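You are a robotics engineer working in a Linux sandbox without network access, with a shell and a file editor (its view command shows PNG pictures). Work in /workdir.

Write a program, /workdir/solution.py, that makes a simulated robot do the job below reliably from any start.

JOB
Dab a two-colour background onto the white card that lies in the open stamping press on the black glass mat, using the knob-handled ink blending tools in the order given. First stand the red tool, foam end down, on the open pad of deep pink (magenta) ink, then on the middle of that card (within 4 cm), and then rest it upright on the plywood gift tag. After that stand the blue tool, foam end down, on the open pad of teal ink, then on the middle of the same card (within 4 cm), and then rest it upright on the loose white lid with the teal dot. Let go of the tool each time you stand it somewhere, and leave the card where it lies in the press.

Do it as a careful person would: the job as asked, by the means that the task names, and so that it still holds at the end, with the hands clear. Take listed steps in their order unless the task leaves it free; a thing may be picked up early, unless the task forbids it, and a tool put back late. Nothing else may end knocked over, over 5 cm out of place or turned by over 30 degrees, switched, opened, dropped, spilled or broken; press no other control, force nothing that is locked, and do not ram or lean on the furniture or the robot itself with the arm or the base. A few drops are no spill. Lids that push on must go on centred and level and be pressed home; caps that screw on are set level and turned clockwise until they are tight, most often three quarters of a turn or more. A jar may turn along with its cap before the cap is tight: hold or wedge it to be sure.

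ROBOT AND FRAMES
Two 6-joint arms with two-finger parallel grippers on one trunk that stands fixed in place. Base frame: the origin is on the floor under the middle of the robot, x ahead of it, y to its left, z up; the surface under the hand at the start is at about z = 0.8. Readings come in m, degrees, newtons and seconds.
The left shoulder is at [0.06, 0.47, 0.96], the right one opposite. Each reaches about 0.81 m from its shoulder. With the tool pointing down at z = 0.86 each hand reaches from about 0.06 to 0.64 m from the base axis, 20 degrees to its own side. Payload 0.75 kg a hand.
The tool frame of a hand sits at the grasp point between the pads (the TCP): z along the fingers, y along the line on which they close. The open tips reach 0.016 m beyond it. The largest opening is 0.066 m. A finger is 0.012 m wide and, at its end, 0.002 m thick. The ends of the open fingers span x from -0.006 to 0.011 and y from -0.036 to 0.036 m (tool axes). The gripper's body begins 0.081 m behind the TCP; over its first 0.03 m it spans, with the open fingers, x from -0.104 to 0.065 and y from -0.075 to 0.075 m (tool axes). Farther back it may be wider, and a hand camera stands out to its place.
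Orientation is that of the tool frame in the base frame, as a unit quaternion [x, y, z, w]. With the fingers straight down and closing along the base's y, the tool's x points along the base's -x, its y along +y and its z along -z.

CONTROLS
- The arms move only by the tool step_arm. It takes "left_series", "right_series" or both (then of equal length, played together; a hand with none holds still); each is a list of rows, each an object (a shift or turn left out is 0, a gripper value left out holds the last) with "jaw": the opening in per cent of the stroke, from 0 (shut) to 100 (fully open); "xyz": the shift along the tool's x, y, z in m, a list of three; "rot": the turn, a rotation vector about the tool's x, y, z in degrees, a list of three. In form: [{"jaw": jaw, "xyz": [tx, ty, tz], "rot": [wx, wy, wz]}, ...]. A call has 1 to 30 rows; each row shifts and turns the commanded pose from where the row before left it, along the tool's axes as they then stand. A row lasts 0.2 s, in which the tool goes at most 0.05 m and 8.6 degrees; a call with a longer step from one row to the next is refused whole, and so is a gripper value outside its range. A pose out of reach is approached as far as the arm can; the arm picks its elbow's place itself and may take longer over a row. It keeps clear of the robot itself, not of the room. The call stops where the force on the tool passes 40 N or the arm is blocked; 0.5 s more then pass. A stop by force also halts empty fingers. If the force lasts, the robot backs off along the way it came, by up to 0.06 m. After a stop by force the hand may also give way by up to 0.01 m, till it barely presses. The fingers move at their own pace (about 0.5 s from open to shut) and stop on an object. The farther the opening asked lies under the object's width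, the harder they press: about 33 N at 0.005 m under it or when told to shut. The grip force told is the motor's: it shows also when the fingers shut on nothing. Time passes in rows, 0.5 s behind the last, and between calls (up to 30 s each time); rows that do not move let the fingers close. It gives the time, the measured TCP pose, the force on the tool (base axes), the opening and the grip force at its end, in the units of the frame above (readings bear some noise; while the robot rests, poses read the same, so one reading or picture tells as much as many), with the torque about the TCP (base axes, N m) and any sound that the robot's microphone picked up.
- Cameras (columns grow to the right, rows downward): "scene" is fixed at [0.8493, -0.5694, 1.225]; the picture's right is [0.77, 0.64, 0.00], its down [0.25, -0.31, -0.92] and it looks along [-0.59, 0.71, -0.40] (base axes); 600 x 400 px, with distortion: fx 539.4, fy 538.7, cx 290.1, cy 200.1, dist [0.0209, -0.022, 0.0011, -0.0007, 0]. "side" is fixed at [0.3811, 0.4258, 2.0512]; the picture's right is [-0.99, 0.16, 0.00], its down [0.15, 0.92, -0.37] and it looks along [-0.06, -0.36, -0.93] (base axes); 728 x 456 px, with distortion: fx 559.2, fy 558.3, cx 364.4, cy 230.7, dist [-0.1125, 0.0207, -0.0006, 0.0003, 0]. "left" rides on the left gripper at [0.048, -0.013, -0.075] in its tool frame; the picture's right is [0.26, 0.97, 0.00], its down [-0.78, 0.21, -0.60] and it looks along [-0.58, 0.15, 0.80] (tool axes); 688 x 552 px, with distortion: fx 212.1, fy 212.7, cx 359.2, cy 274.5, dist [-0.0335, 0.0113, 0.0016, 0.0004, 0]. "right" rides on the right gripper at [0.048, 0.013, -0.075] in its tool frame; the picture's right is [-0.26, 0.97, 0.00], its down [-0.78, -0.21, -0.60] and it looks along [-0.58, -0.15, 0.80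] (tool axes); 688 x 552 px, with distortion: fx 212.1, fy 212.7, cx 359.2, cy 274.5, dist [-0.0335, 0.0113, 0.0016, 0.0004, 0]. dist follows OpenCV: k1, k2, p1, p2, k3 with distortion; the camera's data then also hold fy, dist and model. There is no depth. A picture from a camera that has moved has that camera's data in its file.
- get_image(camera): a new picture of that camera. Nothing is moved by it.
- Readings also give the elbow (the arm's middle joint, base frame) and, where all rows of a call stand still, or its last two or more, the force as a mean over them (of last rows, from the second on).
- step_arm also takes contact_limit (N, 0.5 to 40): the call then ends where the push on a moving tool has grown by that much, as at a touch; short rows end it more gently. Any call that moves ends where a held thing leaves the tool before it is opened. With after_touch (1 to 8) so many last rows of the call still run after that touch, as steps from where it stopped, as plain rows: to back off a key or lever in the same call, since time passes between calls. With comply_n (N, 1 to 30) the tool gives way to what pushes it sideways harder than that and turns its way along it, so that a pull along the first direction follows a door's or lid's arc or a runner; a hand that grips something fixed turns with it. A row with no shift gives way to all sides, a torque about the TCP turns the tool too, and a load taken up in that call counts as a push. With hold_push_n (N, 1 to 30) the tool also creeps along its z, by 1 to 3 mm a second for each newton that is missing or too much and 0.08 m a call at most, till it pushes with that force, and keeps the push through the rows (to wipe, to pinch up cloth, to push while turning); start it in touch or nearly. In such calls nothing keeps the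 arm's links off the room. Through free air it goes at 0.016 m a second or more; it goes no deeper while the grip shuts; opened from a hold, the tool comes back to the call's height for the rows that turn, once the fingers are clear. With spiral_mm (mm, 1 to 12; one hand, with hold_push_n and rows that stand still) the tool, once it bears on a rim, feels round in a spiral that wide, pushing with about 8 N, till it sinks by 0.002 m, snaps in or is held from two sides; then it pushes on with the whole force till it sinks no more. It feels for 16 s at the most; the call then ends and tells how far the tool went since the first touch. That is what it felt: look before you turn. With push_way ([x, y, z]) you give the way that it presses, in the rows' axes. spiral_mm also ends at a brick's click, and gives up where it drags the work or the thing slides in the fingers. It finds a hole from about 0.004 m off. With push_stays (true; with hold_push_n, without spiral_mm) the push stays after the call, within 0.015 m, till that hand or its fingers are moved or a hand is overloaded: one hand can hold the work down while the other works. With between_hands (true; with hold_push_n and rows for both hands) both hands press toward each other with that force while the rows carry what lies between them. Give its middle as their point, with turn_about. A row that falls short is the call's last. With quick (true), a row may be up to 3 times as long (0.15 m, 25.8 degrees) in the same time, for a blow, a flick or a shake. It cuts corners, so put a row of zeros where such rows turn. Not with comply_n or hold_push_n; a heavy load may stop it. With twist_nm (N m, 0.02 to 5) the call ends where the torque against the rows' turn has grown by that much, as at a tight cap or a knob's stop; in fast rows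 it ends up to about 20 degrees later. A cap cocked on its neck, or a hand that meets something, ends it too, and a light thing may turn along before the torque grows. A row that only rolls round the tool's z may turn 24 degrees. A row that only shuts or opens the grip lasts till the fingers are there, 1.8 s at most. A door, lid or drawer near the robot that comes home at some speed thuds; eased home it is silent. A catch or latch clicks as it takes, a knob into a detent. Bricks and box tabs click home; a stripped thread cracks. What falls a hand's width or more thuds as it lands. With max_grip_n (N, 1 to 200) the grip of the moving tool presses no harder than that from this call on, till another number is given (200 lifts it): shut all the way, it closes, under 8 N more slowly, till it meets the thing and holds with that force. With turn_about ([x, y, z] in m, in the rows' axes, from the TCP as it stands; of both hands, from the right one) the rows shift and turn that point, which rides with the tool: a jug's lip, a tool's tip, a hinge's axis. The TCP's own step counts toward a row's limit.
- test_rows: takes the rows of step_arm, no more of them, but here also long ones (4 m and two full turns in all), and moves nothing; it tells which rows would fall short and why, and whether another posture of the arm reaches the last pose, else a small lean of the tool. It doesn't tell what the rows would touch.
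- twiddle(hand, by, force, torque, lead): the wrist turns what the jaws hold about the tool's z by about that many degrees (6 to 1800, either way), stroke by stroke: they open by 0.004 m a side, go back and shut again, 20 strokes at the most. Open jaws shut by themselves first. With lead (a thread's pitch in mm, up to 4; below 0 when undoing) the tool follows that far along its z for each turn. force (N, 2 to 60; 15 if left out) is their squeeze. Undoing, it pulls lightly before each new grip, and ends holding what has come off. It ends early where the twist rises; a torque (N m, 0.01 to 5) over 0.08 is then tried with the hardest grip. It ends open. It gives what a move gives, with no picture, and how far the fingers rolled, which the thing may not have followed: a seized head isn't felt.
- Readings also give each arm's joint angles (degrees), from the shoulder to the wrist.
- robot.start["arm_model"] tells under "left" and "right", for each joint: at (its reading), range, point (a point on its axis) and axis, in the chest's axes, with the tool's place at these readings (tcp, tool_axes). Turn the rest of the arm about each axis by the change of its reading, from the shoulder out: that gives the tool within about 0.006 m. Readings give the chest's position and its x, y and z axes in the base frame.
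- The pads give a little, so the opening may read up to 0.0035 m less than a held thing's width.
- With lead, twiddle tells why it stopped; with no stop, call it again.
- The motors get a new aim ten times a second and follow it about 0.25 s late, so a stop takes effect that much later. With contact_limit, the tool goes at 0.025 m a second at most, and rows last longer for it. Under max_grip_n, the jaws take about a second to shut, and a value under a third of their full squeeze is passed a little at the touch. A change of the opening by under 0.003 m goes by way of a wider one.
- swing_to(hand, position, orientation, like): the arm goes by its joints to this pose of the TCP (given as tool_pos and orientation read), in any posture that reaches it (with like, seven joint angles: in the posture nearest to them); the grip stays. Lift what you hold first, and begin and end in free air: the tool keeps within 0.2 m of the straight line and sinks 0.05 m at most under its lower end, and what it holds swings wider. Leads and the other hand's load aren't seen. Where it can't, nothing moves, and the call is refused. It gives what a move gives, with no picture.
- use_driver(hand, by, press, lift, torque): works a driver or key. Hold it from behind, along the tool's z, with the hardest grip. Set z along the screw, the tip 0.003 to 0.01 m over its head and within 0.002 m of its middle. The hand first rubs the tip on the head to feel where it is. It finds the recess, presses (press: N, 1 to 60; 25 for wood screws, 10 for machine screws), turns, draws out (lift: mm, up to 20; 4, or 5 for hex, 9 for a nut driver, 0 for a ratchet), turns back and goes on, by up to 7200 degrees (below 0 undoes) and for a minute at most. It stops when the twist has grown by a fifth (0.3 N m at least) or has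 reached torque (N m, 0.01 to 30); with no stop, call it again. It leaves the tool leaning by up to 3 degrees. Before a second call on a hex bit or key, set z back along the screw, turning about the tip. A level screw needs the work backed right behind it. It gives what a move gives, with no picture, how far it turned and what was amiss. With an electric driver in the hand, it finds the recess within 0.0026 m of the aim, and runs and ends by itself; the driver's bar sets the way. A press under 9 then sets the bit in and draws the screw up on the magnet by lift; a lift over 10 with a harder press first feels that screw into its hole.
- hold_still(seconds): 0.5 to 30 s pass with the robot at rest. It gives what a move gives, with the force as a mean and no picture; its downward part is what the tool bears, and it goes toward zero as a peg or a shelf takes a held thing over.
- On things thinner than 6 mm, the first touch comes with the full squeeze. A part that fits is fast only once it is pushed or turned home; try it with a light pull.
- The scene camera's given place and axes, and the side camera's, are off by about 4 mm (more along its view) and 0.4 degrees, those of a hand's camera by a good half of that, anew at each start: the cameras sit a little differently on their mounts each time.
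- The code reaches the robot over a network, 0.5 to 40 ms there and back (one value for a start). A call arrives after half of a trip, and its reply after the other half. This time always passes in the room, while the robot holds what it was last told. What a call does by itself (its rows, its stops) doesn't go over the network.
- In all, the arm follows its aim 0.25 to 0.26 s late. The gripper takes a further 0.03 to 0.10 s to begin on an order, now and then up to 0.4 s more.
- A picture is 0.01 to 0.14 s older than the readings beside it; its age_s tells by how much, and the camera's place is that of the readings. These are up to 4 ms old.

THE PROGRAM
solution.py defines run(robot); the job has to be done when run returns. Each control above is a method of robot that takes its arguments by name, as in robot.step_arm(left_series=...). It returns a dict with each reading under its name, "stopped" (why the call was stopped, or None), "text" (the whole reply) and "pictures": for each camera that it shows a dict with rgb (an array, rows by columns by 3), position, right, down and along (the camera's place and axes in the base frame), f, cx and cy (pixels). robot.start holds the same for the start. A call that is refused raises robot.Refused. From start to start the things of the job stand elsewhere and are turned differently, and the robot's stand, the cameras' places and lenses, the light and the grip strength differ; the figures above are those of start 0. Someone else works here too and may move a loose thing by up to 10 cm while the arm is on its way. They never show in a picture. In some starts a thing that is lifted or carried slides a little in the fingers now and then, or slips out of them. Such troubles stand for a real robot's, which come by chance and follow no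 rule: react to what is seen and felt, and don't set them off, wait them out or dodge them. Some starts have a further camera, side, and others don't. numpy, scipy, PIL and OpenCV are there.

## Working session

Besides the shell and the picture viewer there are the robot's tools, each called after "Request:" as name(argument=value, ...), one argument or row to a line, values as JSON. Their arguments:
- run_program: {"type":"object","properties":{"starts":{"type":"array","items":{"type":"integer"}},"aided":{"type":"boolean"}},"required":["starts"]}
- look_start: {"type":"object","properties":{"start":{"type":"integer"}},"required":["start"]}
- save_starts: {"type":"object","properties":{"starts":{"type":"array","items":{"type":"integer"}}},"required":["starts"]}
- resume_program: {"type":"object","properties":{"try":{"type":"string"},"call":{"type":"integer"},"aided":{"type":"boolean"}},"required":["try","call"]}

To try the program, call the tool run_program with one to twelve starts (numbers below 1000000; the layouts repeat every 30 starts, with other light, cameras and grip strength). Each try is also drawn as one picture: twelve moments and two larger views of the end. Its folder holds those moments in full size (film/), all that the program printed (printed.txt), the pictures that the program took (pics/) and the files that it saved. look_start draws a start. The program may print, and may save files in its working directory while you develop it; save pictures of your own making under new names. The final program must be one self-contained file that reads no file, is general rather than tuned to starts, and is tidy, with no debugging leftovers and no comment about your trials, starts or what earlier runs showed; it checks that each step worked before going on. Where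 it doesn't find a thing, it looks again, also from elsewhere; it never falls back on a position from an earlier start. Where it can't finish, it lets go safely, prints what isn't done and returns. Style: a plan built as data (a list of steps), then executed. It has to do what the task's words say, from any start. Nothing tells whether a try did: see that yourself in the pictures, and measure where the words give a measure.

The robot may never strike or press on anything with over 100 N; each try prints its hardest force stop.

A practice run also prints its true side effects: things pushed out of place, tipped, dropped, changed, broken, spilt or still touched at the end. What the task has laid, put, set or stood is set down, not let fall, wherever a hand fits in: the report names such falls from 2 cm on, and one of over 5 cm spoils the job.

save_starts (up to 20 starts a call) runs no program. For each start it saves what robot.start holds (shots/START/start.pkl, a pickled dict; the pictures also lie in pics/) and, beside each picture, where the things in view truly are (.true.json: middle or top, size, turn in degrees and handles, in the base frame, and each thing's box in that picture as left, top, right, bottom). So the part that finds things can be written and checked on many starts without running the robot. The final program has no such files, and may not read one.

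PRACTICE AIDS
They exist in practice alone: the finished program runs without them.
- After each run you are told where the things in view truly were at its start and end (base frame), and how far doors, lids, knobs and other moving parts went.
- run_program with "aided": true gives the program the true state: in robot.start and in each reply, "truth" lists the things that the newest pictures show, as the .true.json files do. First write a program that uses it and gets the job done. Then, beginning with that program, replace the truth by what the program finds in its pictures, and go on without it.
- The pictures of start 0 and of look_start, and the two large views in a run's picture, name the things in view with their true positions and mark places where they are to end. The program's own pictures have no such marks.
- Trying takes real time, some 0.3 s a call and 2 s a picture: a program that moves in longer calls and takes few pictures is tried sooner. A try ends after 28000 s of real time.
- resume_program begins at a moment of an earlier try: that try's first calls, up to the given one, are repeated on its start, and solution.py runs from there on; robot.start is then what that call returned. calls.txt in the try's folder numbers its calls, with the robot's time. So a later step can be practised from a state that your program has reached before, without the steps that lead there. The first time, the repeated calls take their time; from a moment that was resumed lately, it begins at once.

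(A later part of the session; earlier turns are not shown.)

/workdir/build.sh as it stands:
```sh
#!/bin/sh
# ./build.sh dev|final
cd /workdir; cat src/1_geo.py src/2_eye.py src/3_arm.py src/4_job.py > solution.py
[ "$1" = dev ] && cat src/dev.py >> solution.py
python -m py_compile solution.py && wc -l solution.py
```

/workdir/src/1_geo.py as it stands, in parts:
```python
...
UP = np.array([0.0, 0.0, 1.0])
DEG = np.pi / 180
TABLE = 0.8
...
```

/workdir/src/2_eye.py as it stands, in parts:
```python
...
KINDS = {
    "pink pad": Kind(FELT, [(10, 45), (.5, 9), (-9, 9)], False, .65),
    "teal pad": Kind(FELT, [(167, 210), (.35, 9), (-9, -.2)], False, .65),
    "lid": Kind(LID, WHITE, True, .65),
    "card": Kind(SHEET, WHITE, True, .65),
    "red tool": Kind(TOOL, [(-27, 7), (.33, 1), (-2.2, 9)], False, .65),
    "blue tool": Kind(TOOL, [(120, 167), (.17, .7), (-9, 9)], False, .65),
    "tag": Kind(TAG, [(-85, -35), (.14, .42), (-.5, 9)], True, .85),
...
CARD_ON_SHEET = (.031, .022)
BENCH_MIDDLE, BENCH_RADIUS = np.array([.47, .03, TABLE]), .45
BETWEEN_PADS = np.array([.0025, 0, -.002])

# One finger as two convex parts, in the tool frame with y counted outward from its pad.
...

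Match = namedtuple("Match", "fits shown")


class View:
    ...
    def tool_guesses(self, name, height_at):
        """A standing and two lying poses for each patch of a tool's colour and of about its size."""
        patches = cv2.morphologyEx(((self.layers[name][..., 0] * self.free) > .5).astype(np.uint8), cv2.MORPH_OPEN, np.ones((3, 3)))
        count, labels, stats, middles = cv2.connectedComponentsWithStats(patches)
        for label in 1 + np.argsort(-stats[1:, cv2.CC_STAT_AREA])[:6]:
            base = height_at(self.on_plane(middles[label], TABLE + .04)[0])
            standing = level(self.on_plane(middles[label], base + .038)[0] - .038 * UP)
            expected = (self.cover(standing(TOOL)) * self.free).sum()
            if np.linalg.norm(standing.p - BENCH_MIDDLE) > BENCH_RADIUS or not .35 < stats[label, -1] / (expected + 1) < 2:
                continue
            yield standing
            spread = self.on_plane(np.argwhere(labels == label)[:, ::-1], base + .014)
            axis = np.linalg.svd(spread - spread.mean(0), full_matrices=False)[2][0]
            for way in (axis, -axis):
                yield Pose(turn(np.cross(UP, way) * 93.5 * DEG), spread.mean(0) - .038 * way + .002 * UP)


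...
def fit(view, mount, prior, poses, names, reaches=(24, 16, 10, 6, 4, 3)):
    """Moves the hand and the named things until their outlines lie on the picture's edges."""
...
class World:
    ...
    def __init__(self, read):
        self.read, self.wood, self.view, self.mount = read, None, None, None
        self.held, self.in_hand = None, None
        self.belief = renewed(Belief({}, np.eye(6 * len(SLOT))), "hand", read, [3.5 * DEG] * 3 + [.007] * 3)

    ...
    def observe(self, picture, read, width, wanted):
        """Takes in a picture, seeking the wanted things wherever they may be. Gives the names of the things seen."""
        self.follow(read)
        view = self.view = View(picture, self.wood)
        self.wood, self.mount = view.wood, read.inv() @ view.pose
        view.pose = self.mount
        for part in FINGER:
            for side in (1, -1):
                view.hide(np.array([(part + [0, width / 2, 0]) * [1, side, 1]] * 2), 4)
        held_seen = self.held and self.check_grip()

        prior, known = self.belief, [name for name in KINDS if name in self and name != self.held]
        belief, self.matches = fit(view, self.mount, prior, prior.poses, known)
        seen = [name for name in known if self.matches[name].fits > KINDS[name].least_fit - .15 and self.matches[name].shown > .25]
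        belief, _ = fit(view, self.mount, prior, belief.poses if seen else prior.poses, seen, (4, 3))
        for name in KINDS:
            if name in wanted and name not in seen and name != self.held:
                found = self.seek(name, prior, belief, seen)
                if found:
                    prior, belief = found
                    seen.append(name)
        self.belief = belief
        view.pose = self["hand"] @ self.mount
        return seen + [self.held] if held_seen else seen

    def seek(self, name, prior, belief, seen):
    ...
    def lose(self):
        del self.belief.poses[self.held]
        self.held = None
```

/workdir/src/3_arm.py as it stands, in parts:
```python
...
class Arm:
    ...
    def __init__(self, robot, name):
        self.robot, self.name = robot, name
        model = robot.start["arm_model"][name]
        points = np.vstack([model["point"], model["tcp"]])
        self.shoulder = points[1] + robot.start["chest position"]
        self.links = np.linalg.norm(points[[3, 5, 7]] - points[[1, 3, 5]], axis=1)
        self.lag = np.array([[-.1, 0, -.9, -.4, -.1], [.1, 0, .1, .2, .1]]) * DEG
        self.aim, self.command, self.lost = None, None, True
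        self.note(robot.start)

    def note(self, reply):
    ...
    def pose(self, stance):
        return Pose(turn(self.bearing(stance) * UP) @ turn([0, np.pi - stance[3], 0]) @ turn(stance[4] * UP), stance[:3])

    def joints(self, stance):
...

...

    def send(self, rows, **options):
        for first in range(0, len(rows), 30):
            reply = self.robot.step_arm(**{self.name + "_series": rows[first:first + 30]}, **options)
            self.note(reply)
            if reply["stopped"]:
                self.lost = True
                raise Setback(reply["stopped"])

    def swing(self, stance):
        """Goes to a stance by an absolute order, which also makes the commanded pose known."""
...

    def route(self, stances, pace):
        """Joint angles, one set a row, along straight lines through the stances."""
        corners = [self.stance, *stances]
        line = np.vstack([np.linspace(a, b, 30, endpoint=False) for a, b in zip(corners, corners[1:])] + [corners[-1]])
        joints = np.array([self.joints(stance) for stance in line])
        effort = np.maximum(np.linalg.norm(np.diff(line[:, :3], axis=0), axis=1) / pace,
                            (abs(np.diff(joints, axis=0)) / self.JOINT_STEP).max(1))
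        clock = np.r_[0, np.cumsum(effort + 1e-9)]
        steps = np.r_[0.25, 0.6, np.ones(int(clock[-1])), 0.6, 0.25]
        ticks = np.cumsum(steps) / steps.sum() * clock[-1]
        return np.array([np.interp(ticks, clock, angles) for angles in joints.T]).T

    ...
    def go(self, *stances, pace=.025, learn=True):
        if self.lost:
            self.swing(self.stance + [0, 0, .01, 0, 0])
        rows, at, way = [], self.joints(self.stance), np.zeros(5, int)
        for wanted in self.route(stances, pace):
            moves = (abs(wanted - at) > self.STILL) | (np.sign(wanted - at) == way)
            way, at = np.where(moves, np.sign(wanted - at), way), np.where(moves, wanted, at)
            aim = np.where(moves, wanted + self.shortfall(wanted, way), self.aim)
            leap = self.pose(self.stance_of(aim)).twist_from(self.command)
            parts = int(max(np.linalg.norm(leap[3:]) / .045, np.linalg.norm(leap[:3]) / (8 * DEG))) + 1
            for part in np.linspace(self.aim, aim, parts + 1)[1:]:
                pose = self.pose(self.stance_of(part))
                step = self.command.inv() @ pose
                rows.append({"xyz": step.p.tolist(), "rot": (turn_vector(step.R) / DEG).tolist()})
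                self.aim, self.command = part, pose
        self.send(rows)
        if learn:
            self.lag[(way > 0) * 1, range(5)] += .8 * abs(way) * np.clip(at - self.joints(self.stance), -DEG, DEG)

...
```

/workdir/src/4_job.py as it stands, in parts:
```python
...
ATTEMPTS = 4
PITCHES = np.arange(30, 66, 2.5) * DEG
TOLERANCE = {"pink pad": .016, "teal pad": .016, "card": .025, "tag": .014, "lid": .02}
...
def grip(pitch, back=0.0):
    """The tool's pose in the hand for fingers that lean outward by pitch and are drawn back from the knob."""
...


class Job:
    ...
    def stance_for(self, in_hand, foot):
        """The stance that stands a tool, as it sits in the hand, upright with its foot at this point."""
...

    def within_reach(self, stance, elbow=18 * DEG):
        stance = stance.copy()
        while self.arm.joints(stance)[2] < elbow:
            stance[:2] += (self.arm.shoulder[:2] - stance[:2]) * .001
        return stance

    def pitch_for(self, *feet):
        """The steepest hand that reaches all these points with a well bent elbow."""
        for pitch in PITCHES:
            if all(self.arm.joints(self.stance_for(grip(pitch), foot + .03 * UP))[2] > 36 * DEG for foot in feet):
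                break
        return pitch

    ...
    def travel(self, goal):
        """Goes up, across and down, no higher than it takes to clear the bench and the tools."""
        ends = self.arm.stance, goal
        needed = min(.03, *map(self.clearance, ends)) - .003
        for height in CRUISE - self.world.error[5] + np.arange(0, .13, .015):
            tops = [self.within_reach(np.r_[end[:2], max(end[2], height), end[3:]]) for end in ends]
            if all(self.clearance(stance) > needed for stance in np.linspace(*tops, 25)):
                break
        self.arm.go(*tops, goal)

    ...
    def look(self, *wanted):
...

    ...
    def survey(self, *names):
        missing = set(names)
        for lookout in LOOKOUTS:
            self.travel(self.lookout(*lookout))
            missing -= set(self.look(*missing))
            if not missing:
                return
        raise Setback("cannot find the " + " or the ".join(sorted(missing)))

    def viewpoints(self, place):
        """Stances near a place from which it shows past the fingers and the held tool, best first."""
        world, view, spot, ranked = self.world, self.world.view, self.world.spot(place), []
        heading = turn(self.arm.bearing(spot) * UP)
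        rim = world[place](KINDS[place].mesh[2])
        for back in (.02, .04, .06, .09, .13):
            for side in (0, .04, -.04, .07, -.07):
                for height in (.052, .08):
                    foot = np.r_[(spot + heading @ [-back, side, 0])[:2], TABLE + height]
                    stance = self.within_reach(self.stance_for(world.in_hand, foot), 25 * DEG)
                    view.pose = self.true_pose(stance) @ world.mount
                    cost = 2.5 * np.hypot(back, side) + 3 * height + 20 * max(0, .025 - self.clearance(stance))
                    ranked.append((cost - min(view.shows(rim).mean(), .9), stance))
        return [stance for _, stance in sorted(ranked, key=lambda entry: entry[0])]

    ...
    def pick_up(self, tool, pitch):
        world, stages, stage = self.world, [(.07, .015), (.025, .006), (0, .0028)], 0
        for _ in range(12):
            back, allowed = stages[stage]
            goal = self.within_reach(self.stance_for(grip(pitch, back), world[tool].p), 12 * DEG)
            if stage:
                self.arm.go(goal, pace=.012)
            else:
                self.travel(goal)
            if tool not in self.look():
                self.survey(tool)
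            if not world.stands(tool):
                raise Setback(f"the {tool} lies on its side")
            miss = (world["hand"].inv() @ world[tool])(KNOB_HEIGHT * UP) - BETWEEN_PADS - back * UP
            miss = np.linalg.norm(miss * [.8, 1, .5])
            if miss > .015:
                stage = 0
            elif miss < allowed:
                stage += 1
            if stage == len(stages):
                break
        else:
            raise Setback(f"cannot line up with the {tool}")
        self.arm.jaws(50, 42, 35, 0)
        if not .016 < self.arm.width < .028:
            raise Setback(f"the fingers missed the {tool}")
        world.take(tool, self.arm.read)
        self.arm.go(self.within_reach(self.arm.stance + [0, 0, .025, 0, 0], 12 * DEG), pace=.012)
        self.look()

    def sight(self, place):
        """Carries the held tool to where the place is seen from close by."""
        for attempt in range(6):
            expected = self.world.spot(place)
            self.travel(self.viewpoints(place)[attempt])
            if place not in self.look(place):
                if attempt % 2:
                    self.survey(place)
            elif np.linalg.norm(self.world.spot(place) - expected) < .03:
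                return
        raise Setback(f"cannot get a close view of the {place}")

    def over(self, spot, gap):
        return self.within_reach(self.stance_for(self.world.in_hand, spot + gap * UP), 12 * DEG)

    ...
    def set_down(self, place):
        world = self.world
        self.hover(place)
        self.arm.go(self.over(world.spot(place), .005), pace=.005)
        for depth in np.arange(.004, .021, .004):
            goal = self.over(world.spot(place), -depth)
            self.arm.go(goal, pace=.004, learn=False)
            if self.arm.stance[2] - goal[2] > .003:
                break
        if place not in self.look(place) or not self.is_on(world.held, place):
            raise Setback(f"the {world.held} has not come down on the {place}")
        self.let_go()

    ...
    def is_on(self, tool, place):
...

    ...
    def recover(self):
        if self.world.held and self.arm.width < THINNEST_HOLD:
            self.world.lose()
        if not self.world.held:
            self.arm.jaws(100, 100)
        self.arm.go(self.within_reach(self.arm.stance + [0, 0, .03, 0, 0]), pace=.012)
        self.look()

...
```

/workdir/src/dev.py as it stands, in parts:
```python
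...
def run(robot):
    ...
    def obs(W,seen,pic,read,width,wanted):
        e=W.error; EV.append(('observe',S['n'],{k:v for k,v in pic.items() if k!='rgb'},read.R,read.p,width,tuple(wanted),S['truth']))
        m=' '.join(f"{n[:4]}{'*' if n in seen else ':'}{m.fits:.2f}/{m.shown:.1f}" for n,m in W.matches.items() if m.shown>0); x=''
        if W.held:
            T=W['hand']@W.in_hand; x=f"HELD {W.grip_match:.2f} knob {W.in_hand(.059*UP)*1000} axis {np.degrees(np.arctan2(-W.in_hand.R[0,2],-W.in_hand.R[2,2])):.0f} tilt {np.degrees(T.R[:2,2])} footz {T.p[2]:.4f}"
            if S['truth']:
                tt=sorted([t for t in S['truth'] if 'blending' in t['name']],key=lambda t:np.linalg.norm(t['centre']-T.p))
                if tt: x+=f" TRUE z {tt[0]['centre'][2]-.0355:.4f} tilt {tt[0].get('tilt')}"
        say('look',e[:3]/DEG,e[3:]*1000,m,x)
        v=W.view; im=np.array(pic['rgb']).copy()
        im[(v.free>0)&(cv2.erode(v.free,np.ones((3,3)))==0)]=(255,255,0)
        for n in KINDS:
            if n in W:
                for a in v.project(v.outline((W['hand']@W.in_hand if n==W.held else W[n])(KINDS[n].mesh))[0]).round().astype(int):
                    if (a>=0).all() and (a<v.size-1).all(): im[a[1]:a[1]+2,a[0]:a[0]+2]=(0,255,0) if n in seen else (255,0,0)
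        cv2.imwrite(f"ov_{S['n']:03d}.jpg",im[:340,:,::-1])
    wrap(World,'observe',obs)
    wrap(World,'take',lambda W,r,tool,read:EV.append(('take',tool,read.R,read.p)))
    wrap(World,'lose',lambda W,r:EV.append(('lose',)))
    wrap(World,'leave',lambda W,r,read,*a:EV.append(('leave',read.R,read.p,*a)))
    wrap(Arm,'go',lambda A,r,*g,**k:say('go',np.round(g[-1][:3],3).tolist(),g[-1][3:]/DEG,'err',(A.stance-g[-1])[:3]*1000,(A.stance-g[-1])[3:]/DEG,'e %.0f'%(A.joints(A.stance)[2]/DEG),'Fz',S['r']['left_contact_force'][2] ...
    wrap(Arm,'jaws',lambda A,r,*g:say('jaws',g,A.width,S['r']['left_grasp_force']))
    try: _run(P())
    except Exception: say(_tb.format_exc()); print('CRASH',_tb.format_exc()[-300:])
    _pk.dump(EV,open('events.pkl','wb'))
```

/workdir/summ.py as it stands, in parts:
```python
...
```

View /workdir/v/a.png

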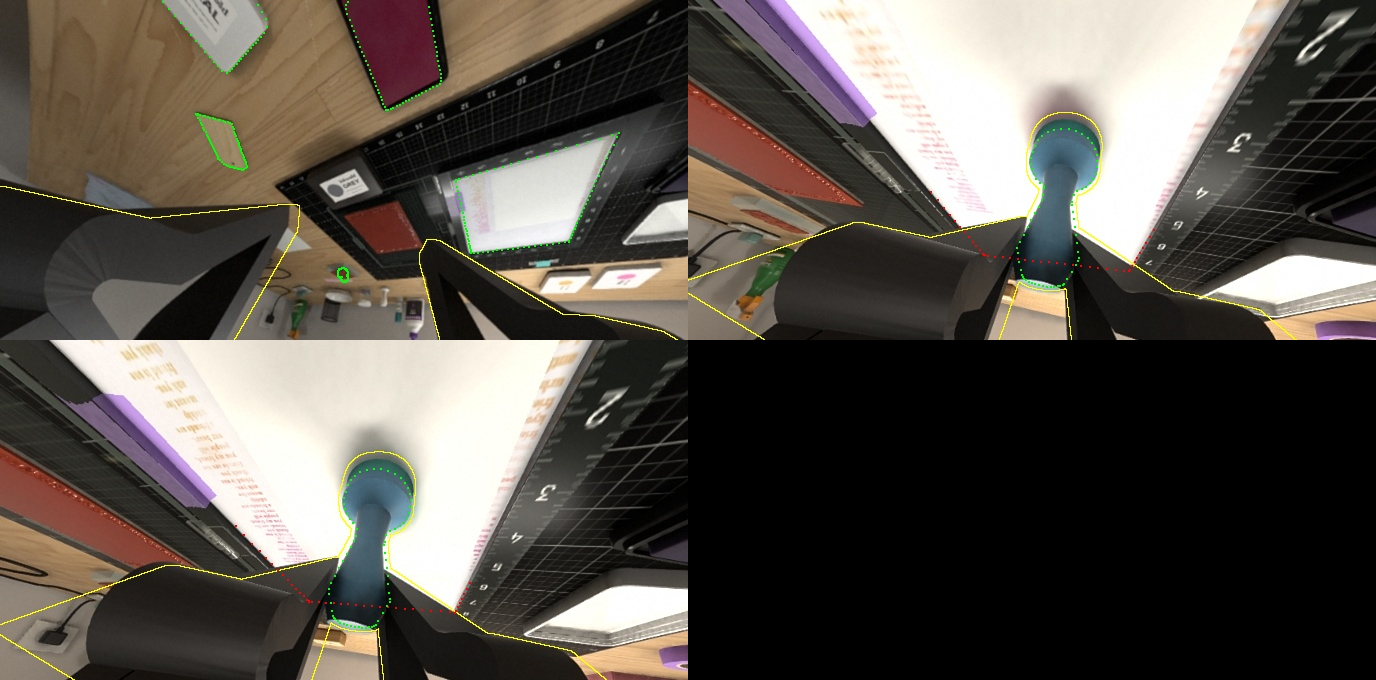

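```bash
cd /workdir && python - <<'E'
s=open('src/2_eye.py').read()
old=s[s.index("        seen = [name for name in known if self.matches"):s.index("        self.belief = belief\n")]
new='''        seen = [name for name in known if self.matches[name].confirms(KINDS[name])]
        belief, _ = fit(view, self.mount, prior, belief.poses if seen else prior.poses, seen, (4, 3))
        self.astray |= {name for name in known if self.matches[name].shown > .5}
        for name in KINDS:
            if name in wanted and name in self.astray and name not in seen and name != self.held:
                found = self.seek(name, prior, belief, seen)
                if found:
                    prior, belief = found
                    seen.append(name)
        self.astray -= set(seen)
'''
s=s.replace(old,new)
s=s.replace('''Match = namedtuple("Match", "fits shown")
''','''class Match(namedtuple("Match", "fits shown")):
    """The share of a thing's outline that the picture shows, and the share of that which lies on the thing's edge."""

    def confirms(self, kind):
        return self.shown > .25 and self.fits > kind.least_fit - .15 or self.shown > .1 and self.fits > .85
''')
s=s.replace("        self.held, self.in_hand = None, None\n","        self.held, self.in_hand, self.astray = None, None, set(KINDS)\n")
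s=s.replace('''            if np.linalg.norm(standing.p - BENCH_MIDDLE) > BENCH_RADIUS or not .35''','''            if np.linalg.norm(standing.p - self.pose.p) > TOOL_SIGHT or not .35''')
s=s.replace("BENCH_MIDDLE, BENCH_RADIUS = np.array([.47, .03, TABLE]), .45\n","BENCH_MIDDLE, BENCH_RADIUS = np.array([.47, .03, TABLE]), .45\nTOOL_SIGHT = .45\n")
s=s.replace("        del self.belief.poses[self.held]\n","        del self.belief.poses[self.held]\n        self.astray.add(self.held)\n")
s=s.replace('(-2.2, 9)], False, .65)','(-2.2, 9)], False, .7)').replace('(.17, .7), (-9, 9)], False, .65)','(.17, .7), (-9, 9)], False, .7)')
open('src/2_eye.py','w').write(s)

s=open('src/3_arm.py').read()
s=s.replace('''    def send(self, rows''','''    def within_reach(self, stance, spare=0.0):
        """The stance, drawn in until the elbow is bent enough; a straighter arm reads its friction as a large force."""
        stance = stance.copy()
        while self.joints(stance)[2] < self.least_elbow + spare:
            stance[:2] += (self.shoulder[:2] - stance[:2]) * .001
        return stance

    def send(self, rows''')
s=s.replace('''                self.lost = True
''','''                self.lost = True
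                if self.joints(self.stance)[2] < self.least_elbow + 6 * DEG:
                    self.least_elbow += 3 * DEG
''')
s=s.replace("        self.aim, self.command, self.lost = None, None, True\n","        self.aim, self.command, self.lost = None, None, True\n        self.least_elbow = 22 * DEG\n")
s=s.replace("            self.swing(self.stance + [0, 0, .01, 0, 0])","            self.swing(self.within_reach(self.stance + [0, 0, .02, 0, 0], 6 * DEG))")
s=s.replace('''        corners = [self.stance, *stances]''','''        corners = [self.stance, *map(self.within_reach, stances)]''')
open('src/3_arm.py','w').write(s)

s=open('src/4_job.py').read()
old=s[s.index("    def within_reach"):s.index("    def pitch_for")]
s=s.replace(old,"")
s=s.replace("PITCHES = np.arange(30, 66, 2.5)","PITCHES = np.arange(30, 71, 2.5)")
s=s.replace("[self.within_reach(np.r_[end[:2], max(end[2], height), end[3:]]) for","[self.arm.within_reach(np.r_[end[:2], max(end[2], height), end[3:]], 6 * DEG) for")
s=s.replace("self.within_reach(self.stance_for(world.in_hand, foot), 25 * DEG)","self.arm.within_reach(self.stance_for(world.in_hand, foot), 8 * DEG)")
s=s.replace("self.within_reach(self.stance_for(grip(pitch, back), world[tool].p), 12 * DEG)","self.stance_for(grip(pitch, back), world[tool].p)")
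s=s.replace("self.within_reach(self.arm.stance + [0, 0, .025, 0, 0], 12 * DEG)","self.arm.stance + [0, 0, .025, 0, 0]")
s=s.replace("self.within_reach(self.stance_for(self.world.in_hand, spot + gap * UP), 12 * DEG)","self.stance_for(self.world.in_hand, spot + gap * UP)")
s=s.replace("self.within_reach(self.arm.stance + [0, 0, .03, 0, 0])","self.arm.stance + [0, 0, .03, 0, 0]")
s=s.replace('''        if place not in self.look(place) or not self.is_on(world.held, place):''','''        self.look(place)
        if not self.is_on(world.held, place):''')
s=s.replace('''        missing = set(names)
''','''        missing = set(names)
        self.world.astray |= missing
''')
open('src/4_job.py','w').write(s)
s=open('src/dev.py').read()
s=s.replace("'Fz',S['r']['left_contact_force'][2]","'F',S['r']['left_contact_force']")
s=s.replace("EV.append(('observe',S['n'],","EV.append(('observe',S['n'],")
open('src/dev.py','w').write(s)
E
grep -n within_reach src/4_job.py; ./build.sh dev
```

```text
70:            tops = [self.arm.within_reach(np.r_[end[:2], max(end[2], height), end[3:]], 6 * DEG) for end in ends]
105:                    stance = self.arm.within_reach(self.stance_for(world.in_hand, foot), 8 * DEG)
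860 solution.py
```

Request:
run_program(
  starts=[5,11,12,13,14,15,18,23],
  aided=true,
)

```text
start 5: the program ran to its end; ended at 163 s after 124 calls; force stops 0; side effects: none; picture: runs/014_start5/film.png
truly, at the start (base frame, m): ink blending tool middle [0.42, 0.226, 0.835], turned -44.0 degrees; pink ink pad middle [0.415, 0.11, 0.809], turned -90.0 degrees; card panel middle [0.667, 0.234, 0.81], its own corners [[0.596, 0.286, 0.81], [0.598, 0.177, 0.81], [0.739, 0.181, 0.81], [0.737, 0.29, 0.81]], 100% lying open; plywood gift tag middle [0.402, -0.168, 0.801], turned 140.0 degrees; ink blending tool middle [0.33, 0.261, 0.835], turned 6.0 degrees; teal ink pad middle [0.286, 0.141, 0.809], turned -168.0 degrees; teal ink pad lid middle [0.3, -0.03, 0.806], turned -90.0 degrees; grey ink pad lid middle [0.529, -0.022, 0.82], turned 2.0 degrees; grey ink pad middle [0.529, -0.022, 0.814], turned 2.0 degrees; background stamp middle [0.67, -0.014, 0.817], turned -89.0 degrees; masking tape strip middle [0.642, 0.126, 0.813], turned -90.0 degrees; stamping press lid middle [0.699, 0.004, 0.812], turned to 181.0 degrees (shut 0.0, open 181.0); foam pad middle [0.699, -0.005, 0.807], its own corners [[0.586, 0.073, 0.807], [0.594, -0.093, 0.806], [0.812, -0.083, 0.807], [0.804, 0.083, 0.807]], 100% lying open; spare card panel middle [0.62, -0.3, 0.8], its own corners [[0.553, -0.243, 0.8], [0.547, -0.35, 0.8], [0.687, -0.358, 0.8], [0.693, -0.25, 0.8]], 100% lying open; glass craft mat middle [0.708, 0.156, 0.802], turned -90.0 degrees; lilac ink pad middle [0.659, 0.396, 0.814], turned -105.0 degrees
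truly, at the end (base frame, m): ink blending tool middle [0.402, -0.168, 0.838], turned -66.0 degrees; pink ink pad middle [0.415, 0.11, 0.809], turned -90.0 degrees; card panel middle [0.668, 0.234, 0.81], its own corners [[0.596, 0.287, 0.81], [0.598, 0.178, 0.81], [0.739, 0.181, 0.81], [0.737, 0.29, 0.81]], 100% lying open; plywood gift tag middle [0.402, -0.168, 0.801], turned 140.0 degrees; ink blending tool middle [0.3, -0.033, 0.848], turned -12.0 degrees; teal ink pad middle [0.286, 0.141, 0.809], turned -168.0 degrees; teal ink pad lid middle [0.3, -0.03, 0.806], turned -90.0 degrees; grey ink pad lid middle [0.529, -0.022, 0.82], turned 2.0 degrees; grey ink pad middle [0.529, -0.022, 0.814], turned 2.0 degrees; cleaning cloth middle [0.405, -0.624, 0.803], its own corners [[0.296, -0.527, 0.803], [0.305, -0.722, 0.803], [0.501, -0.714, 0.806], [0.493, -0.52, 0.803]], 100% lying open; masking tape strip middle [0.642, 0.126, 0.813], turned -90.0 degrees; scrap paper sheet middle [0.698, 0.212, 0.809], its own corners [[0.589, 0.294, 0.809], [0.59, 0.129, 0.809], [0.807, 0.13, 0.809], [0.806, 0.295, 0.809]], 100% lying open; stamping press middle [0.698, 0.21, 0.812], turned -90.0 degrees; glass craft mat middle [0.708, 0.156, 0.802], turned -90.0 degrees; background stamp middle [0.67, -0.013, 0.817], turned -89.0 degrees; lilac ink pad middle [0.659, 0.396, 0.814], turned -105.0 degrees
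truly, parts that move: stamping press lid turns from 0 (shut) to 181 (open) degrees: 181 at the start, 181 to 181 on the way, 181 at the end

start 11: the program ran to its end; ended at 155 s after 123 calls; force stops 0; side effects: none; picture: runs/014_start11/film.png
truly, at the start (base frame, m): ink blending tool middle [0.465, 0.19, 0.835], turned -49.0 degrees; pink ink pad middle [0.422, 0.058, 0.809], turned 84.0 degrees; card panel middle [0.667, 0.234, 0.81], its own corners [[0.596, 0.286, 0.81], [0.598, 0.177, 0.81], [0.739, 0.181, 0.81], [0.737, 0.29, 0.81]], 100% lying open; plywood gift tag middle [0.423, -0.042, 0.801], turned 128.0 degrees; ink blending tool middle [0.325, 0.273, 0.835], turned 49.0 degrees; teal ink pad middle [0.284, 0.17, 0.809], turned 72.0 degrees; teal ink pad lid middle [0.3, -0.03, 0.806], turned -90.0 degrees; grey ink pad lid middle [0.529, -0.022, 0.82], turned 2.0 degrees; grey ink pad middle [0.529, -0.022, 0.814], turned 2.0 degrees; lilac ink pad middle [0.659, 0.396, 0.814], turned -105.0 degrees; background stamp middle [0.67, -0.014, 0.817], turned -89.0 degrees; stamping press middle [0.698, 0.21, 0.812], turned -90.0 degrees; scrap paper sheet middle [0.698, 0.212, 0.809], its own corners [[0.589, 0.294, 0.809], [0.59, 0.129, 0.809], [0.807, 0.13, 0.809], [0.806, 0.295, 0.809]], 100% lying open; masking tape strip middle [0.642, 0.126, 0.813], turned -90.0 degrees; stamping press lid middle [0.699, 0.004, 0.812], turned to 181.0 degrees (shut 0.0, open 181.0); foam pad middle [0.699, -0.005, 0.807], its own corners [[0.586, 0.073, 0.807], [0.594, -0.093, 0.806], [0.812, -0.083, 0.807], [0.804, 0.083, 0.807]], 100% lying open
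truly, at the end (base frame, m): ink blending tool middle [0.422, -0.041, 0.838], turned -52.0 degrees; pink ink pad middle [0.422, 0.058, 0.809], turned 84.0 degrees; card panel middle [0.668, 0.234, 0.81], its own corners [[0.596, 0.287, 0.81], [0.598, 0.178, 0.81], [0.739, 0.181, 0.81], [0.737, 0.29, 0.81]], 100% lying open; plywood gift tag middle [0.423, -0.042, 0.801], turned 128.0 degrees; ink blending tool middle [0.302, -0.034, 0.848], turned 26.0 degrees; teal ink pad middle [0.284, 0.17, 0.809], turned 72.0 degrees; teal ink pad lid middle [0.3, -0.03, 0.806], turned -90.0 degrees; grey ink pad lid middle [0.529, -0.022, 0.82], turned 2.0 degrees; grey ink pad middle [0.529, -0.022, 0.814], turned 2.0 degrees; cleaning cloth middle [0.405, -0.624, 0.803], its own corners [[0.296, -0.527, 0.803], [0.305, -0.722, 0.803], [0.501, -0.714, 0.806], [0.493, -0.52, 0.803]], 100% lying open; masking tape strip middle [0.642, 0.126, 0.813], turned -90.0 degrees; scrap paper sheet middle [0.698, 0.212, 0.809], its own corners [[0.589, 0.295, 0.809], [0.59, 0.129, 0.809], [0.807, 0.13, 0.809], [0.806, 0.296, 0.809]], 100% lying open; stamping press middle [0.698, 0.21, 0.812], turned -90.0 degrees; glass craft mat middle [0.708, 0.156, 0.802], turned -90.0 degrees; background stamp middle [0.67, -0.013, 0.817], turned -89.0 degrees; lilac ink pad middle [0.659, 0.396, 0.814], turned -105.0 degrees
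truly, parts that move: stamping press lid turns from 0 (shut) to 181 (open) degrees: 181 at the start, 181 to 181 on the way, 181 at the end; embossing folder leaf turns from 0 (shut) to 112 (open) degrees: -0 at the start, -0 to -0 on the way, -0 at the end

start 12: the program ran to its end; ended at 175 s after 126 calls; force stops 0; side effects: none; picture: runs/014_start12/film.png
truly, at the start (base frame, m): ink blending tool middle [0.449, 0.157, 0.835], turned -120.0 degrees; pink ink pad middle [0.425, 0.066, 0.809], turned -97.0 degrees; card panel middle [0.667, 0.184, 0.81], its own corners [[0.596, 0.237, 0.81], [0.598, 0.128, 0.81], [0.739, 0.131, 0.81], [0.737, 0.24, 0.81]], 100% lying open; plywood gift tag middle [0.437, -0.209, 0.801], turned 88.0 degrees; ink blending tool middle [0.261, 0.18, 0.835], turned -14.0 degrees; teal ink pad middle [0.27, 0.059, 0.809], turned 90.0 degrees; teal ink pad lid middle [0.3, -0.08, 0.806], turned -90.0 degrees; grey ink pad lid middle [0.529, -0.072, 0.82], turned 2.0 degrees; grey ink pad middle [0.529, -0.072, 0.814], turned 2.0 degrees; masking tape strip middle [0.642, 0.076, 0.813], turned -90.0 degrees
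truly, at the end (base frame, m): ink blending tool middle [0.436, -0.209, 0.838], turned -139.0 degrees; pink ink pad middle [0.425, 0.066, 0.809], turned -97.0 degrees; card panel middle [0.668, 0.184, 0.81], its own corners [[0.596, 0.237, 0.81], [0.599, 0.128, 0.81], [0.74, 0.132, 0.81], [0.737, 0.241, 0.81]], 100% lying open; plywood gift tag middle [0.437, -0.209, 0.801], turned 88.0 degrees; ink blending tool middle [0.297, -0.082, 0.848], turned -22.0 degrees; teal ink pad middle [0.27, 0.059, 0.809], turned 90.0 degrees; teal ink pad lid middle [0.3, -0.08, 0.806], turned -90.0 degrees; grey ink pad lid middle [0.529, -0.072, 0.82], turned 2.0 degrees; cleaning cloth middle [0.405, -0.674, 0.803], its own corners [[0.296, -0.577, 0.803], [0.305, -0.772, 0.803], [0.502, -0.764, 0.806], [0.493, -0.57, 0.803]], 100% lying open; grey ink pad middle [0.529, -0.072, 0.814], turned 2.0 degrees; masking tape strip middle [0.642, 0.076, 0.813], turned -90.0 degrees; stamping press middle [0.698, 0.16, 0.812], turned -90.0 degrees; scrap paper sheet middle [0.698, 0.163, 0.809], its own corners [[0.589, 0.245, 0.809], [0.59, 0.079, 0.809], [0.807, 0.081, 0.809], [0.806, 0.246, 0.809]], 100% lying open; lilac ink pad middle [0.659, 0.346, 0.814], turned -105.0 degrees; glass craft mat middle [0.708, 0.107, 0.802], turned -90.0 degrees; background stamp middle [0.67, -0.063, 0.817], turned -89.0 degrees
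truly, parts that move: stamping press lid turns from 0 (shut) to 181 (open) degrees: 181 at the start, 181 to 181 on the way, 181 at the end

start 13: the program ran to its end; ended at 183 s after 141 calls; force stops 0; side effects: none; picture: runs/014_start13/film.png
truly, at the start (base frame, m): ink blending tool middle [0.454, 0.208, 0.835], turned 148.0 degrees; pink ink pad middle [0.425, 0.108, 0.809], turned 125.0 degrees; card panel middle [0.667, 0.234, 0.81], its own corners [[0.596, 0.287, 0.81], [0.598, 0.178, 0.81], [0.739, 0.181, 0.81], [0.737, 0.29, 0.81]], 100% lying open; plywood gift tag middle [0.423, -0.093, 0.801], turned 10.0 degrees; ink blending tool middle [0.285, 0.27, 0.835], turned -99.0 degrees; teal ink pad middle [0.275, 0.167, 0.809], turned -63.0 degrees; teal ink pad lid middle [0.3, -0.03, 0.806], turned -90.0 degrees; lilac ink pad middle [0.659, 0.396, 0.814], turned -105.0 degrees; grey ink pad lid middle [0.529, -0.022, 0.82], turned 2.0 degrees; grey ink pad middle [0.529, -0.022, 0.814], turned 2.0 degrees; stamping press middle [0.698, 0.21, 0.812], turned -90.0 degrees; scrap paper sheet middle [0.698, 0.212, 0.809], its own corners [[0.589, 0.294, 0.809], [0.59, 0.129, 0.809], [0.807, 0.13, 0.809], [0.806, 0.296, 0.809]], 100% lying open; masking tape strip middle [0.642, 0.126, 0.813], turned -90.0 degrees; glass craft mat middle [0.708, 0.156, 0.802], turned -90.0 degrees; lilac ink pad lid middle [0.778, 0.405, 0.811], turned -91.0 degrees; background stamp middle [0.67, -0.013, 0.817], turned -89.0 degrees
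truly, at the end (base frame, m): ink blending tool middle [0.423, -0.091, 0.838], turned 127.0 degrees; pink ink pad middle [0.425, 0.108, 0.809], turned 124.0 degrees; card panel middle [0.667, 0.234, 0.81], its own corners [[0.596, 0.287, 0.81], [0.598, 0.178, 0.81], [0.739, 0.181, 0.81], [0.737, 0.29, 0.81]], 100% lying open; plywood gift tag middle [0.423, -0.093, 0.801], turned 10.0 degrees; ink blending tool middle [0.299, -0.032, 0.848], turned -103.0 degrees; teal ink pad middle [0.275, 0.167, 0.809], turned -63.0 degrees; teal ink pad lid middle [0.3, -0.03, 0.806], turned -90.0 degrees; grey ink pad lid middle [0.529, -0.022, 0.82], turned 2.0 degrees; grey ink pad middle [0.529, -0.022, 0.814], turned 2.0 degrees; cleaning cloth middle [0.405, -0.624, 0.803], its own corners [[0.296, -0.527, 0.803], [0.305, -0.722, 0.803], [0.502, -0.714, 0.806], [0.493, -0.52, 0.803]], 100% lying open; masking tape strip middle [0.642, 0.126, 0.813], turned -90.0 degrees; scrap paper sheet middle [0.698, 0.212, 0.809], its own corners [[0.589, 0.294, 0.809], [0.59, 0.129, 0.809], [0.807, 0.13, 0.809], [0.806, 0.296, 0.809]], 100% lying open; stamping press middle [0.698, 0.21, 0.812], turned -90.0 degrees; glass craft mat middle [0.708, 0.156, 0.802], turned -90.0 degrees; background stamp middle [0.67, -0.013, 0.817], turned -89.0 degrees; lilac ink pad middle [0.659, 0.396, 0.814], turned -105.0 degrees
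truly, parts that move: stamping press lid turns from 0 (shut) to 181 (open) degrees: 181 at the start, 181 to 181 on the way, 181 at the end

start 14: the program ran to its end; ended at 179 s after 128 calls; force stops 0; side effects: none; picture: runs/014_start14/film.png
truly, at the start (base frame, m): ink blending tool middle [0.451, 0.236, 0.835], turned -132.0 degrees; pink ink pad middle [0.475, 0.111, 0.809], turned 153.0 degrees; card panel middle [0.717, 0.234, 0.81], its own corners [[0.646, 0.286, 0.81], [0.648, 0.177, 0.81], [0.789, 0.181, 0.81], [0.787, 0.29, 0.81]], 100% lying open; plywood gift tag middle [0.449, -0.033, 0.801], turned 82.0 degrees; ink blending tool middle [0.319, 0.239, 0.835], turned -52.0 degrees; teal ink pad middle [0.325, 0.089, 0.809], turned -15.0 degrees; teal ink pad lid middle [0.35, -0.03, 0.806], turned -90.0 degrees; grey ink pad lid middle [0.579, -0.022, 0.82], turned 2.0 degrees; grey ink pad middle [0.579, -0.022, 0.814], turned 2.0 degrees; lilac ink pad middle [0.709, 0.396, 0.814], turned -105.0 degrees; masking tape strip middle [0.692, 0.126, 0.813], turned -90.0 degrees; stamping press middle [0.748, 0.21, 0.812], turned -90.0 degrees; scrap paper sheet middle [0.748, 0.212, 0.809], its own corners [[0.639, 0.294, 0.809], [0.64, 0.129, 0.809], [0.857, 0.13, 0.809], [0.856, 0.295, 0.809]], 100% lying open
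truly, at the end (base frame, m): ink blending tool middle [0.45, -0.034, 0.838], turned -138.0 degrees; pink ink pad middle [0.475, 0.111, 0.809], turned 153.0 degrees; card panel middle [0.718, 0.234, 0.81], its own corners [[0.646, 0.287, 0.81], [0.649, 0.178, 0.81], [0.79, 0.181, 0.81], [0.787, 0.29, 0.81]], 100% lying open; plywood gift tag middle [0.449, -0.033, 0.801], turned 82.0 degrees; ink blending tool middle [0.35, -0.032, 0.848], turned -69.0 degrees; teal ink pad middle [0.325, 0.089, 0.809], turned -15.0 degrees; teal ink pad lid middle [0.35, -0.03, 0.806], turned -90.0 degrees; grey ink pad lid middle [0.579, -0.022, 0.82], turned 2.0 degrees; grey ink pad middle [0.579, -0.022, 0.814], turned 2.0 degrees; cleaning cloth middle [0.455, -0.624, 0.803], its own corners [[0.346, -0.527, 0.803], [0.355, -0.722, 0.803], [0.551, -0.714, 0.806], [0.543, -0.52, 0.803]], 100% lying open; masking tape strip middle [0.692, 0.126, 0.813], turned -90.0 degrees
truly, parts that move: stamping press lid turns from 0 (shut) to 181 (open) degrees: 181 at the start, 181 to 181 on the way, 181 at the end

start 15: the program ran to its end; ended at 181 s after 133 calls; force stops 0; side effects: none; picture: runs/014_start15/film.png
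truly, at the start (base frame, m): ink blending tool middle [0.453, 0.233, 0.835], turned -91.0 degrees; pink ink pad middle [0.417, 0.078, 0.809], turned -172.0 degrees; card panel middle [0.667, 0.234, 0.81], its own corners [[0.596, 0.287, 0.81], [0.598, 0.178, 0.81], [0.739, 0.181, 0.81], [0.737, 0.29, 0.81]], 100% lying open; plywood gift tag middle [0.432, -0.142, 0.801], turned -48.0 degrees; ink blending tool middle [0.264, 0.246, 0.835], turned 5.0 degrees; teal ink pad middle [0.289, 0.087, 0.809], turned 109.0 degrees; teal ink pad lid middle [0.3, -0.03, 0.806], turned -90.0 degrees; grey ink pad lid middle [0.529, -0.022, 0.82], turned 2.0 degrees; grey ink pad middle [0.529, -0.022, 0.814], turned 2.0 degrees; background stamp middle [0.67, -0.013, 0.817], turned -89.0 degrees; masking tape strip middle [0.642, 0.126, 0.813], turned -90.0 degrees; spare card panel middle [0.62, -0.3, 0.8], its own corners [[0.553, -0.242, 0.8], [0.547, -0.35, 0.8], [0.687, -0.358, 0.8], [0.693, -0.25, 0.8]], 100% lying open; stamping press lid middle [0.699, 0.004, 0.812], turned to 181.0 degrees (shut 0.0, open 181.0); foam pad middle [0.699, -0.005, 0.807], its own corners [[0.586, 0.073, 0.807], [0.594, -0.093, 0.806], [0.812, -0.082, 0.807], [0.804, 0.083, 0.807]], 100% lying open; lilac ink pad middle [0.659, 0.396, 0.814], turned -105.0 degrees; stamping press middle [0.698, 0.21, 0.812], turned -90.0 degrees
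truly, at the end (base frame, m): ink blending tool middle [0.432, -0.142, 0.838], turned -106.0 degrees; pink ink pad middle [0.415, 0.078, 0.809], turned -173.0 degrees; card panel middle [0.668, 0.234, 0.81], its own corners [[0.596, 0.287, 0.81], [0.598, 0.178, 0.81], [0.739, 0.181, 0.81], [0.737, 0.29, 0.81]], 100% lying open; plywood gift tag middle [0.432, -0.142, 0.801], turned -48.0 degrees; ink blending tool middle [0.301, -0.034, 0.848], turned -2.0 degrees; teal ink pad middle [0.289, 0.087, 0.809], turned 109.0 degrees; teal ink pad lid middle [0.3, -0.03, 0.806], turned -90.0 degrees; grey ink pad lid middle [0.529, -0.022, 0.82], turned 2.0 degrees; grey ink pad middle [0.529, -0.022, 0.814], turned 2.0 degrees; cleaning cloth middle [0.405, -0.624, 0.803], its own corners [[0.296, -0.527, 0.803], [0.305, -0.722, 0.803], [0.502, -0.714, 0.806], [0.493, -0.52, 0.803]], 100% lying open; masking tape strip middle [0.642, 0.126, 0.813], turned -90.0 degrees; stamping press middle [0.698, 0.21, 0.812], turned -90.0 degrees; scrap paper sheet middle [0.698, 0.212, 0.809], its own corners [[0.589, 0.295, 0.809], [0.59, 0.129, 0.809], [0.807, 0.13, 0.809], [0.807, 0.296, 0.809]], 100% lying open; glass craft mat middle [0.708, 0.157, 0.802], turned -90.0 degrees; background stamp middle [0.67, -0.013, 0.817], turned -89.0 degrees; lilac ink pad middle [0.659, 0.396, 0.814], turned -105.0 degrees
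truly, parts that move: stamping press lid turns from 0 (shut) to 181 (open) degrees: 181 at the start, 181 to 181 on the way, 181 at the end

start 18: the program ran to its end; ended at 175 s after 128 calls; force stops 0; side effects: none; picture: runs/014_start18/film.png
truly, at the start (base frame, m): ink blending tool middle [0.475, 0.16, 0.835], turned -88.0 degrees; pink ink pad middle [0.481, -0.041, 0.809], turned 3.0 degrees; card panel middle [0.717, 0.184, 0.81], its own corners [[0.646, 0.236, 0.81], [0.648, 0.127, 0.81], [0.789, 0.131, 0.81], [0.787, 0.24, 0.81]], 100% lying open; plywood gift tag middle [0.404, -0.202, 0.801], turned 63.0 degrees; ink blending tool middle [0.359, 0.217, 0.835], turned -83.0 degrees; teal ink pad middle [0.356, 0.111, 0.809], turned 175.0 degrees; teal ink pad lid middle [0.35, -0.08, 0.806], turned -90.0 degrees; grey ink pad lid middle [0.579, -0.072, 0.82], turned 2.0 degrees; grey ink pad middle [0.579, -0.072, 0.814], turned 2.0 degrees; background stamp middle [0.72, -0.064, 0.817], turned -89.0 degrees; masking tape strip middle [0.692, 0.076, 0.813], turned -90.0 degrees; lilac ink pad middle [0.709, 0.346, 0.814], turned -105.0 degrees
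truly, at the end (base frame, m): ink blending tool middle [0.404, -0.203, 0.838], turned -126.0 degrees; pink ink pad middle [0.482, -0.042, 0.809], turned 3.0 degrees; card panel middle [0.718, 0.184, 0.81], its own corners [[0.646, 0.237, 0.81], [0.649, 0.128, 0.81], [0.79, 0.131, 0.81], [0.787, 0.24, 0.81]], 100% lying open; plywood gift tag middle [0.404, -0.202, 0.801], turned 63.0 degrees; ink blending tool middle [0.348, -0.081, 0.848], turned -110.0 degrees; teal ink pad middle [0.356, 0.111, 0.809], turned 175.0 degrees; teal ink pad lid middle [0.35, -0.08, 0.806], turned -90.0 degrees; grey ink pad lid middle [0.579, -0.072, 0.82], turned 2.0 degrees; cleaning cloth middle [0.455, -0.674, 0.803], its own corners [[0.346, -0.577, 0.803], [0.355, -0.772, 0.803], [0.551, -0.764, 0.806], [0.543, -0.57, 0.803]], 100% lying open; grey ink pad middle [0.579, -0.072, 0.814], turned 2.0 degrees; masking tape strip middle [0.692, 0.076, 0.813], turned -90.0 degrees
truly, parts that move: stamping press lid turns from 0 (shut) to 181 (open) degrees: 181 at the start, 181 to 181 on the way, 181 at the end; tools drawer slides from 0 (shut) to 340 (open) mm: 0 at the start, 0 to 0 on the way, 0 at the end

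start 23: the program ran to its end; ended at 172 s after 125 calls; force stops 0; side effects: none; picture: runs/014_start23/film.png
truly, at the start (base frame, m): ink blending tool middle [0.411, 0.135, 0.835], turned -24.0 degrees; pink ink pad middle [0.427, 0.048, 0.809], turned 72.0 degrees; card panel middle [0.667, 0.134, 0.81], its own corners [[0.596, 0.186, 0.81], [0.598, 0.077, 0.81], [0.739, 0.081, 0.81], [0.737, 0.19, 0.81]], 100% lying open; plywood gift tag middle [0.382, -0.223, 0.801], turned -88.0 degrees; ink blending tool middle [0.281, 0.155, 0.835], turned -75.0 degrees; teal ink pad middle [0.286, 0.004, 0.809], turned -66.0 degrees; teal ink pad lid middle [0.3, -0.13, 0.806], turned -90.0 degrees; grey ink pad lid middle [0.529, -0.122, 0.82], turned 2.0 degrees; grey ink pad middle [0.529, -0.122, 0.814], turned 2.0 degrees; masking tape strip middle [0.642, 0.026, 0.813], turned -90.0 degrees; lilac ink pad middle [0.659, 0.296, 0.814], turned -105.0 degrees; stamping press middle [0.698, 0.11, 0.812], turned -90.0 degrees; scrap paper sheet middle [0.698, 0.112, 0.809], its own corners [[0.589, 0.194, 0.809], [0.59, 0.029, 0.809], [0.807, 0.03, 0.809], [0.806, 0.195, 0.809]], 100% lying open
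truly, at the end (base frame, m): ink blending tool middle [0.384, -0.225, 0.838], turned -42.0 degrees; pink ink pad middle [0.429, 0.046, 0.809], turned 72.0 degrees; card panel middle [0.667, 0.134, 0.81], its own corners [[0.595, 0.186, 0.81], [0.598, 0.077, 0.81], [0.739, 0.081, 0.81], [0.736, 0.19, 0.81]], 100% lying open; plywood gift tag middle [0.382, -0.223, 0.801], turned -88.0 degrees; ink blending tool middle [0.3, -0.134, 0.848], turned -105.0 degrees; teal ink pad middle [0.286, 0.004, 0.809], turned -66.0 degrees; teal ink pad lid middle [0.301, -0.131, 0.806], turned -90.0 degrees; cleaning cloth middle [0.405, -0.724, 0.803], its own corners [[0.296, -0.627, 0.803], [0.305, -0.822, 0.803], [0.501, -0.814, 0.806], [0.493, -0.62, 0.803]], 100% lying open; masking tape strip middle [0.642, 0.026, 0.813], turned -90.0 degrees; lilac ink pad middle [0.659, 0.296, 0.814], turned -105.0 degrees; grey ink pad lid middle [0.529, -0.122, 0.82], turned 2.0 degrees; grey ink pad middle [0.529, -0.122, 0.814], turned 2.0 degrees; scrap paper sheet middle [0.698, 0.112, 0.809], its own corners [[0.588, 0.194, 0.809], [0.59, 0.028, 0.809], [0.807, 0.03, 0.809], [0.806, 0.196, 0.809]], 100% lying open; stamping press middle [0.698, 0.11, 0.812], turned -90.0 degrees; glass craft mat middle [0.708, 0.056, 0.802], turned -90.0 degrees
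truly, parts that move: stamping press lid turns from 0 (shut) to 181 (open) degrees: 181 at the start, 181 to 181 on the way, 181 at the end
```

```bash
cd /workdir && python summ.py 014
```

```text
runs/014_start5 end [124 163.5]  looks 50 surveys 1 mingrip 0.67 tilts [1, 1, 0, 1, 4, 3]
runs/014_start11 end [123 155.1]  looks 50 surveys 1 mingrip 0.74 tilts [1, 1, 4, 3, 2, 2]
runs/014_start12 end [126 175.2]  looks 51 surveys 1 mingrip 0.68 tilts [2, 1, 1, 1, 6, 8]
runs/014_start13 end [141 182.6]  looks 58 surveys 1 mingrip 0.66 tilts [1, 0, 2, 3, 3, 1]
runs/014_start14 end [128 179.1]  looks 51 surveys 1 mingrip 0.66 tilts [0, 1, 2, 2, 1, 0]
runs/014_start15 end [133 180.7]  looks 54 surveys 1 mingrip 0.7 tilts [3, 1, 1, 1, 3, 2]
runs/014_start18 end [128 175.0]  looks 51 surveys 1 mingrip 0.79 tilts [3, 1, 0, 1, 1, 1]
runs/014_start23 end [125 171.9]  looks 50 surveys 1 mingrip 0.72 tilts [4, 4, 1, 1, 2, 5]
```

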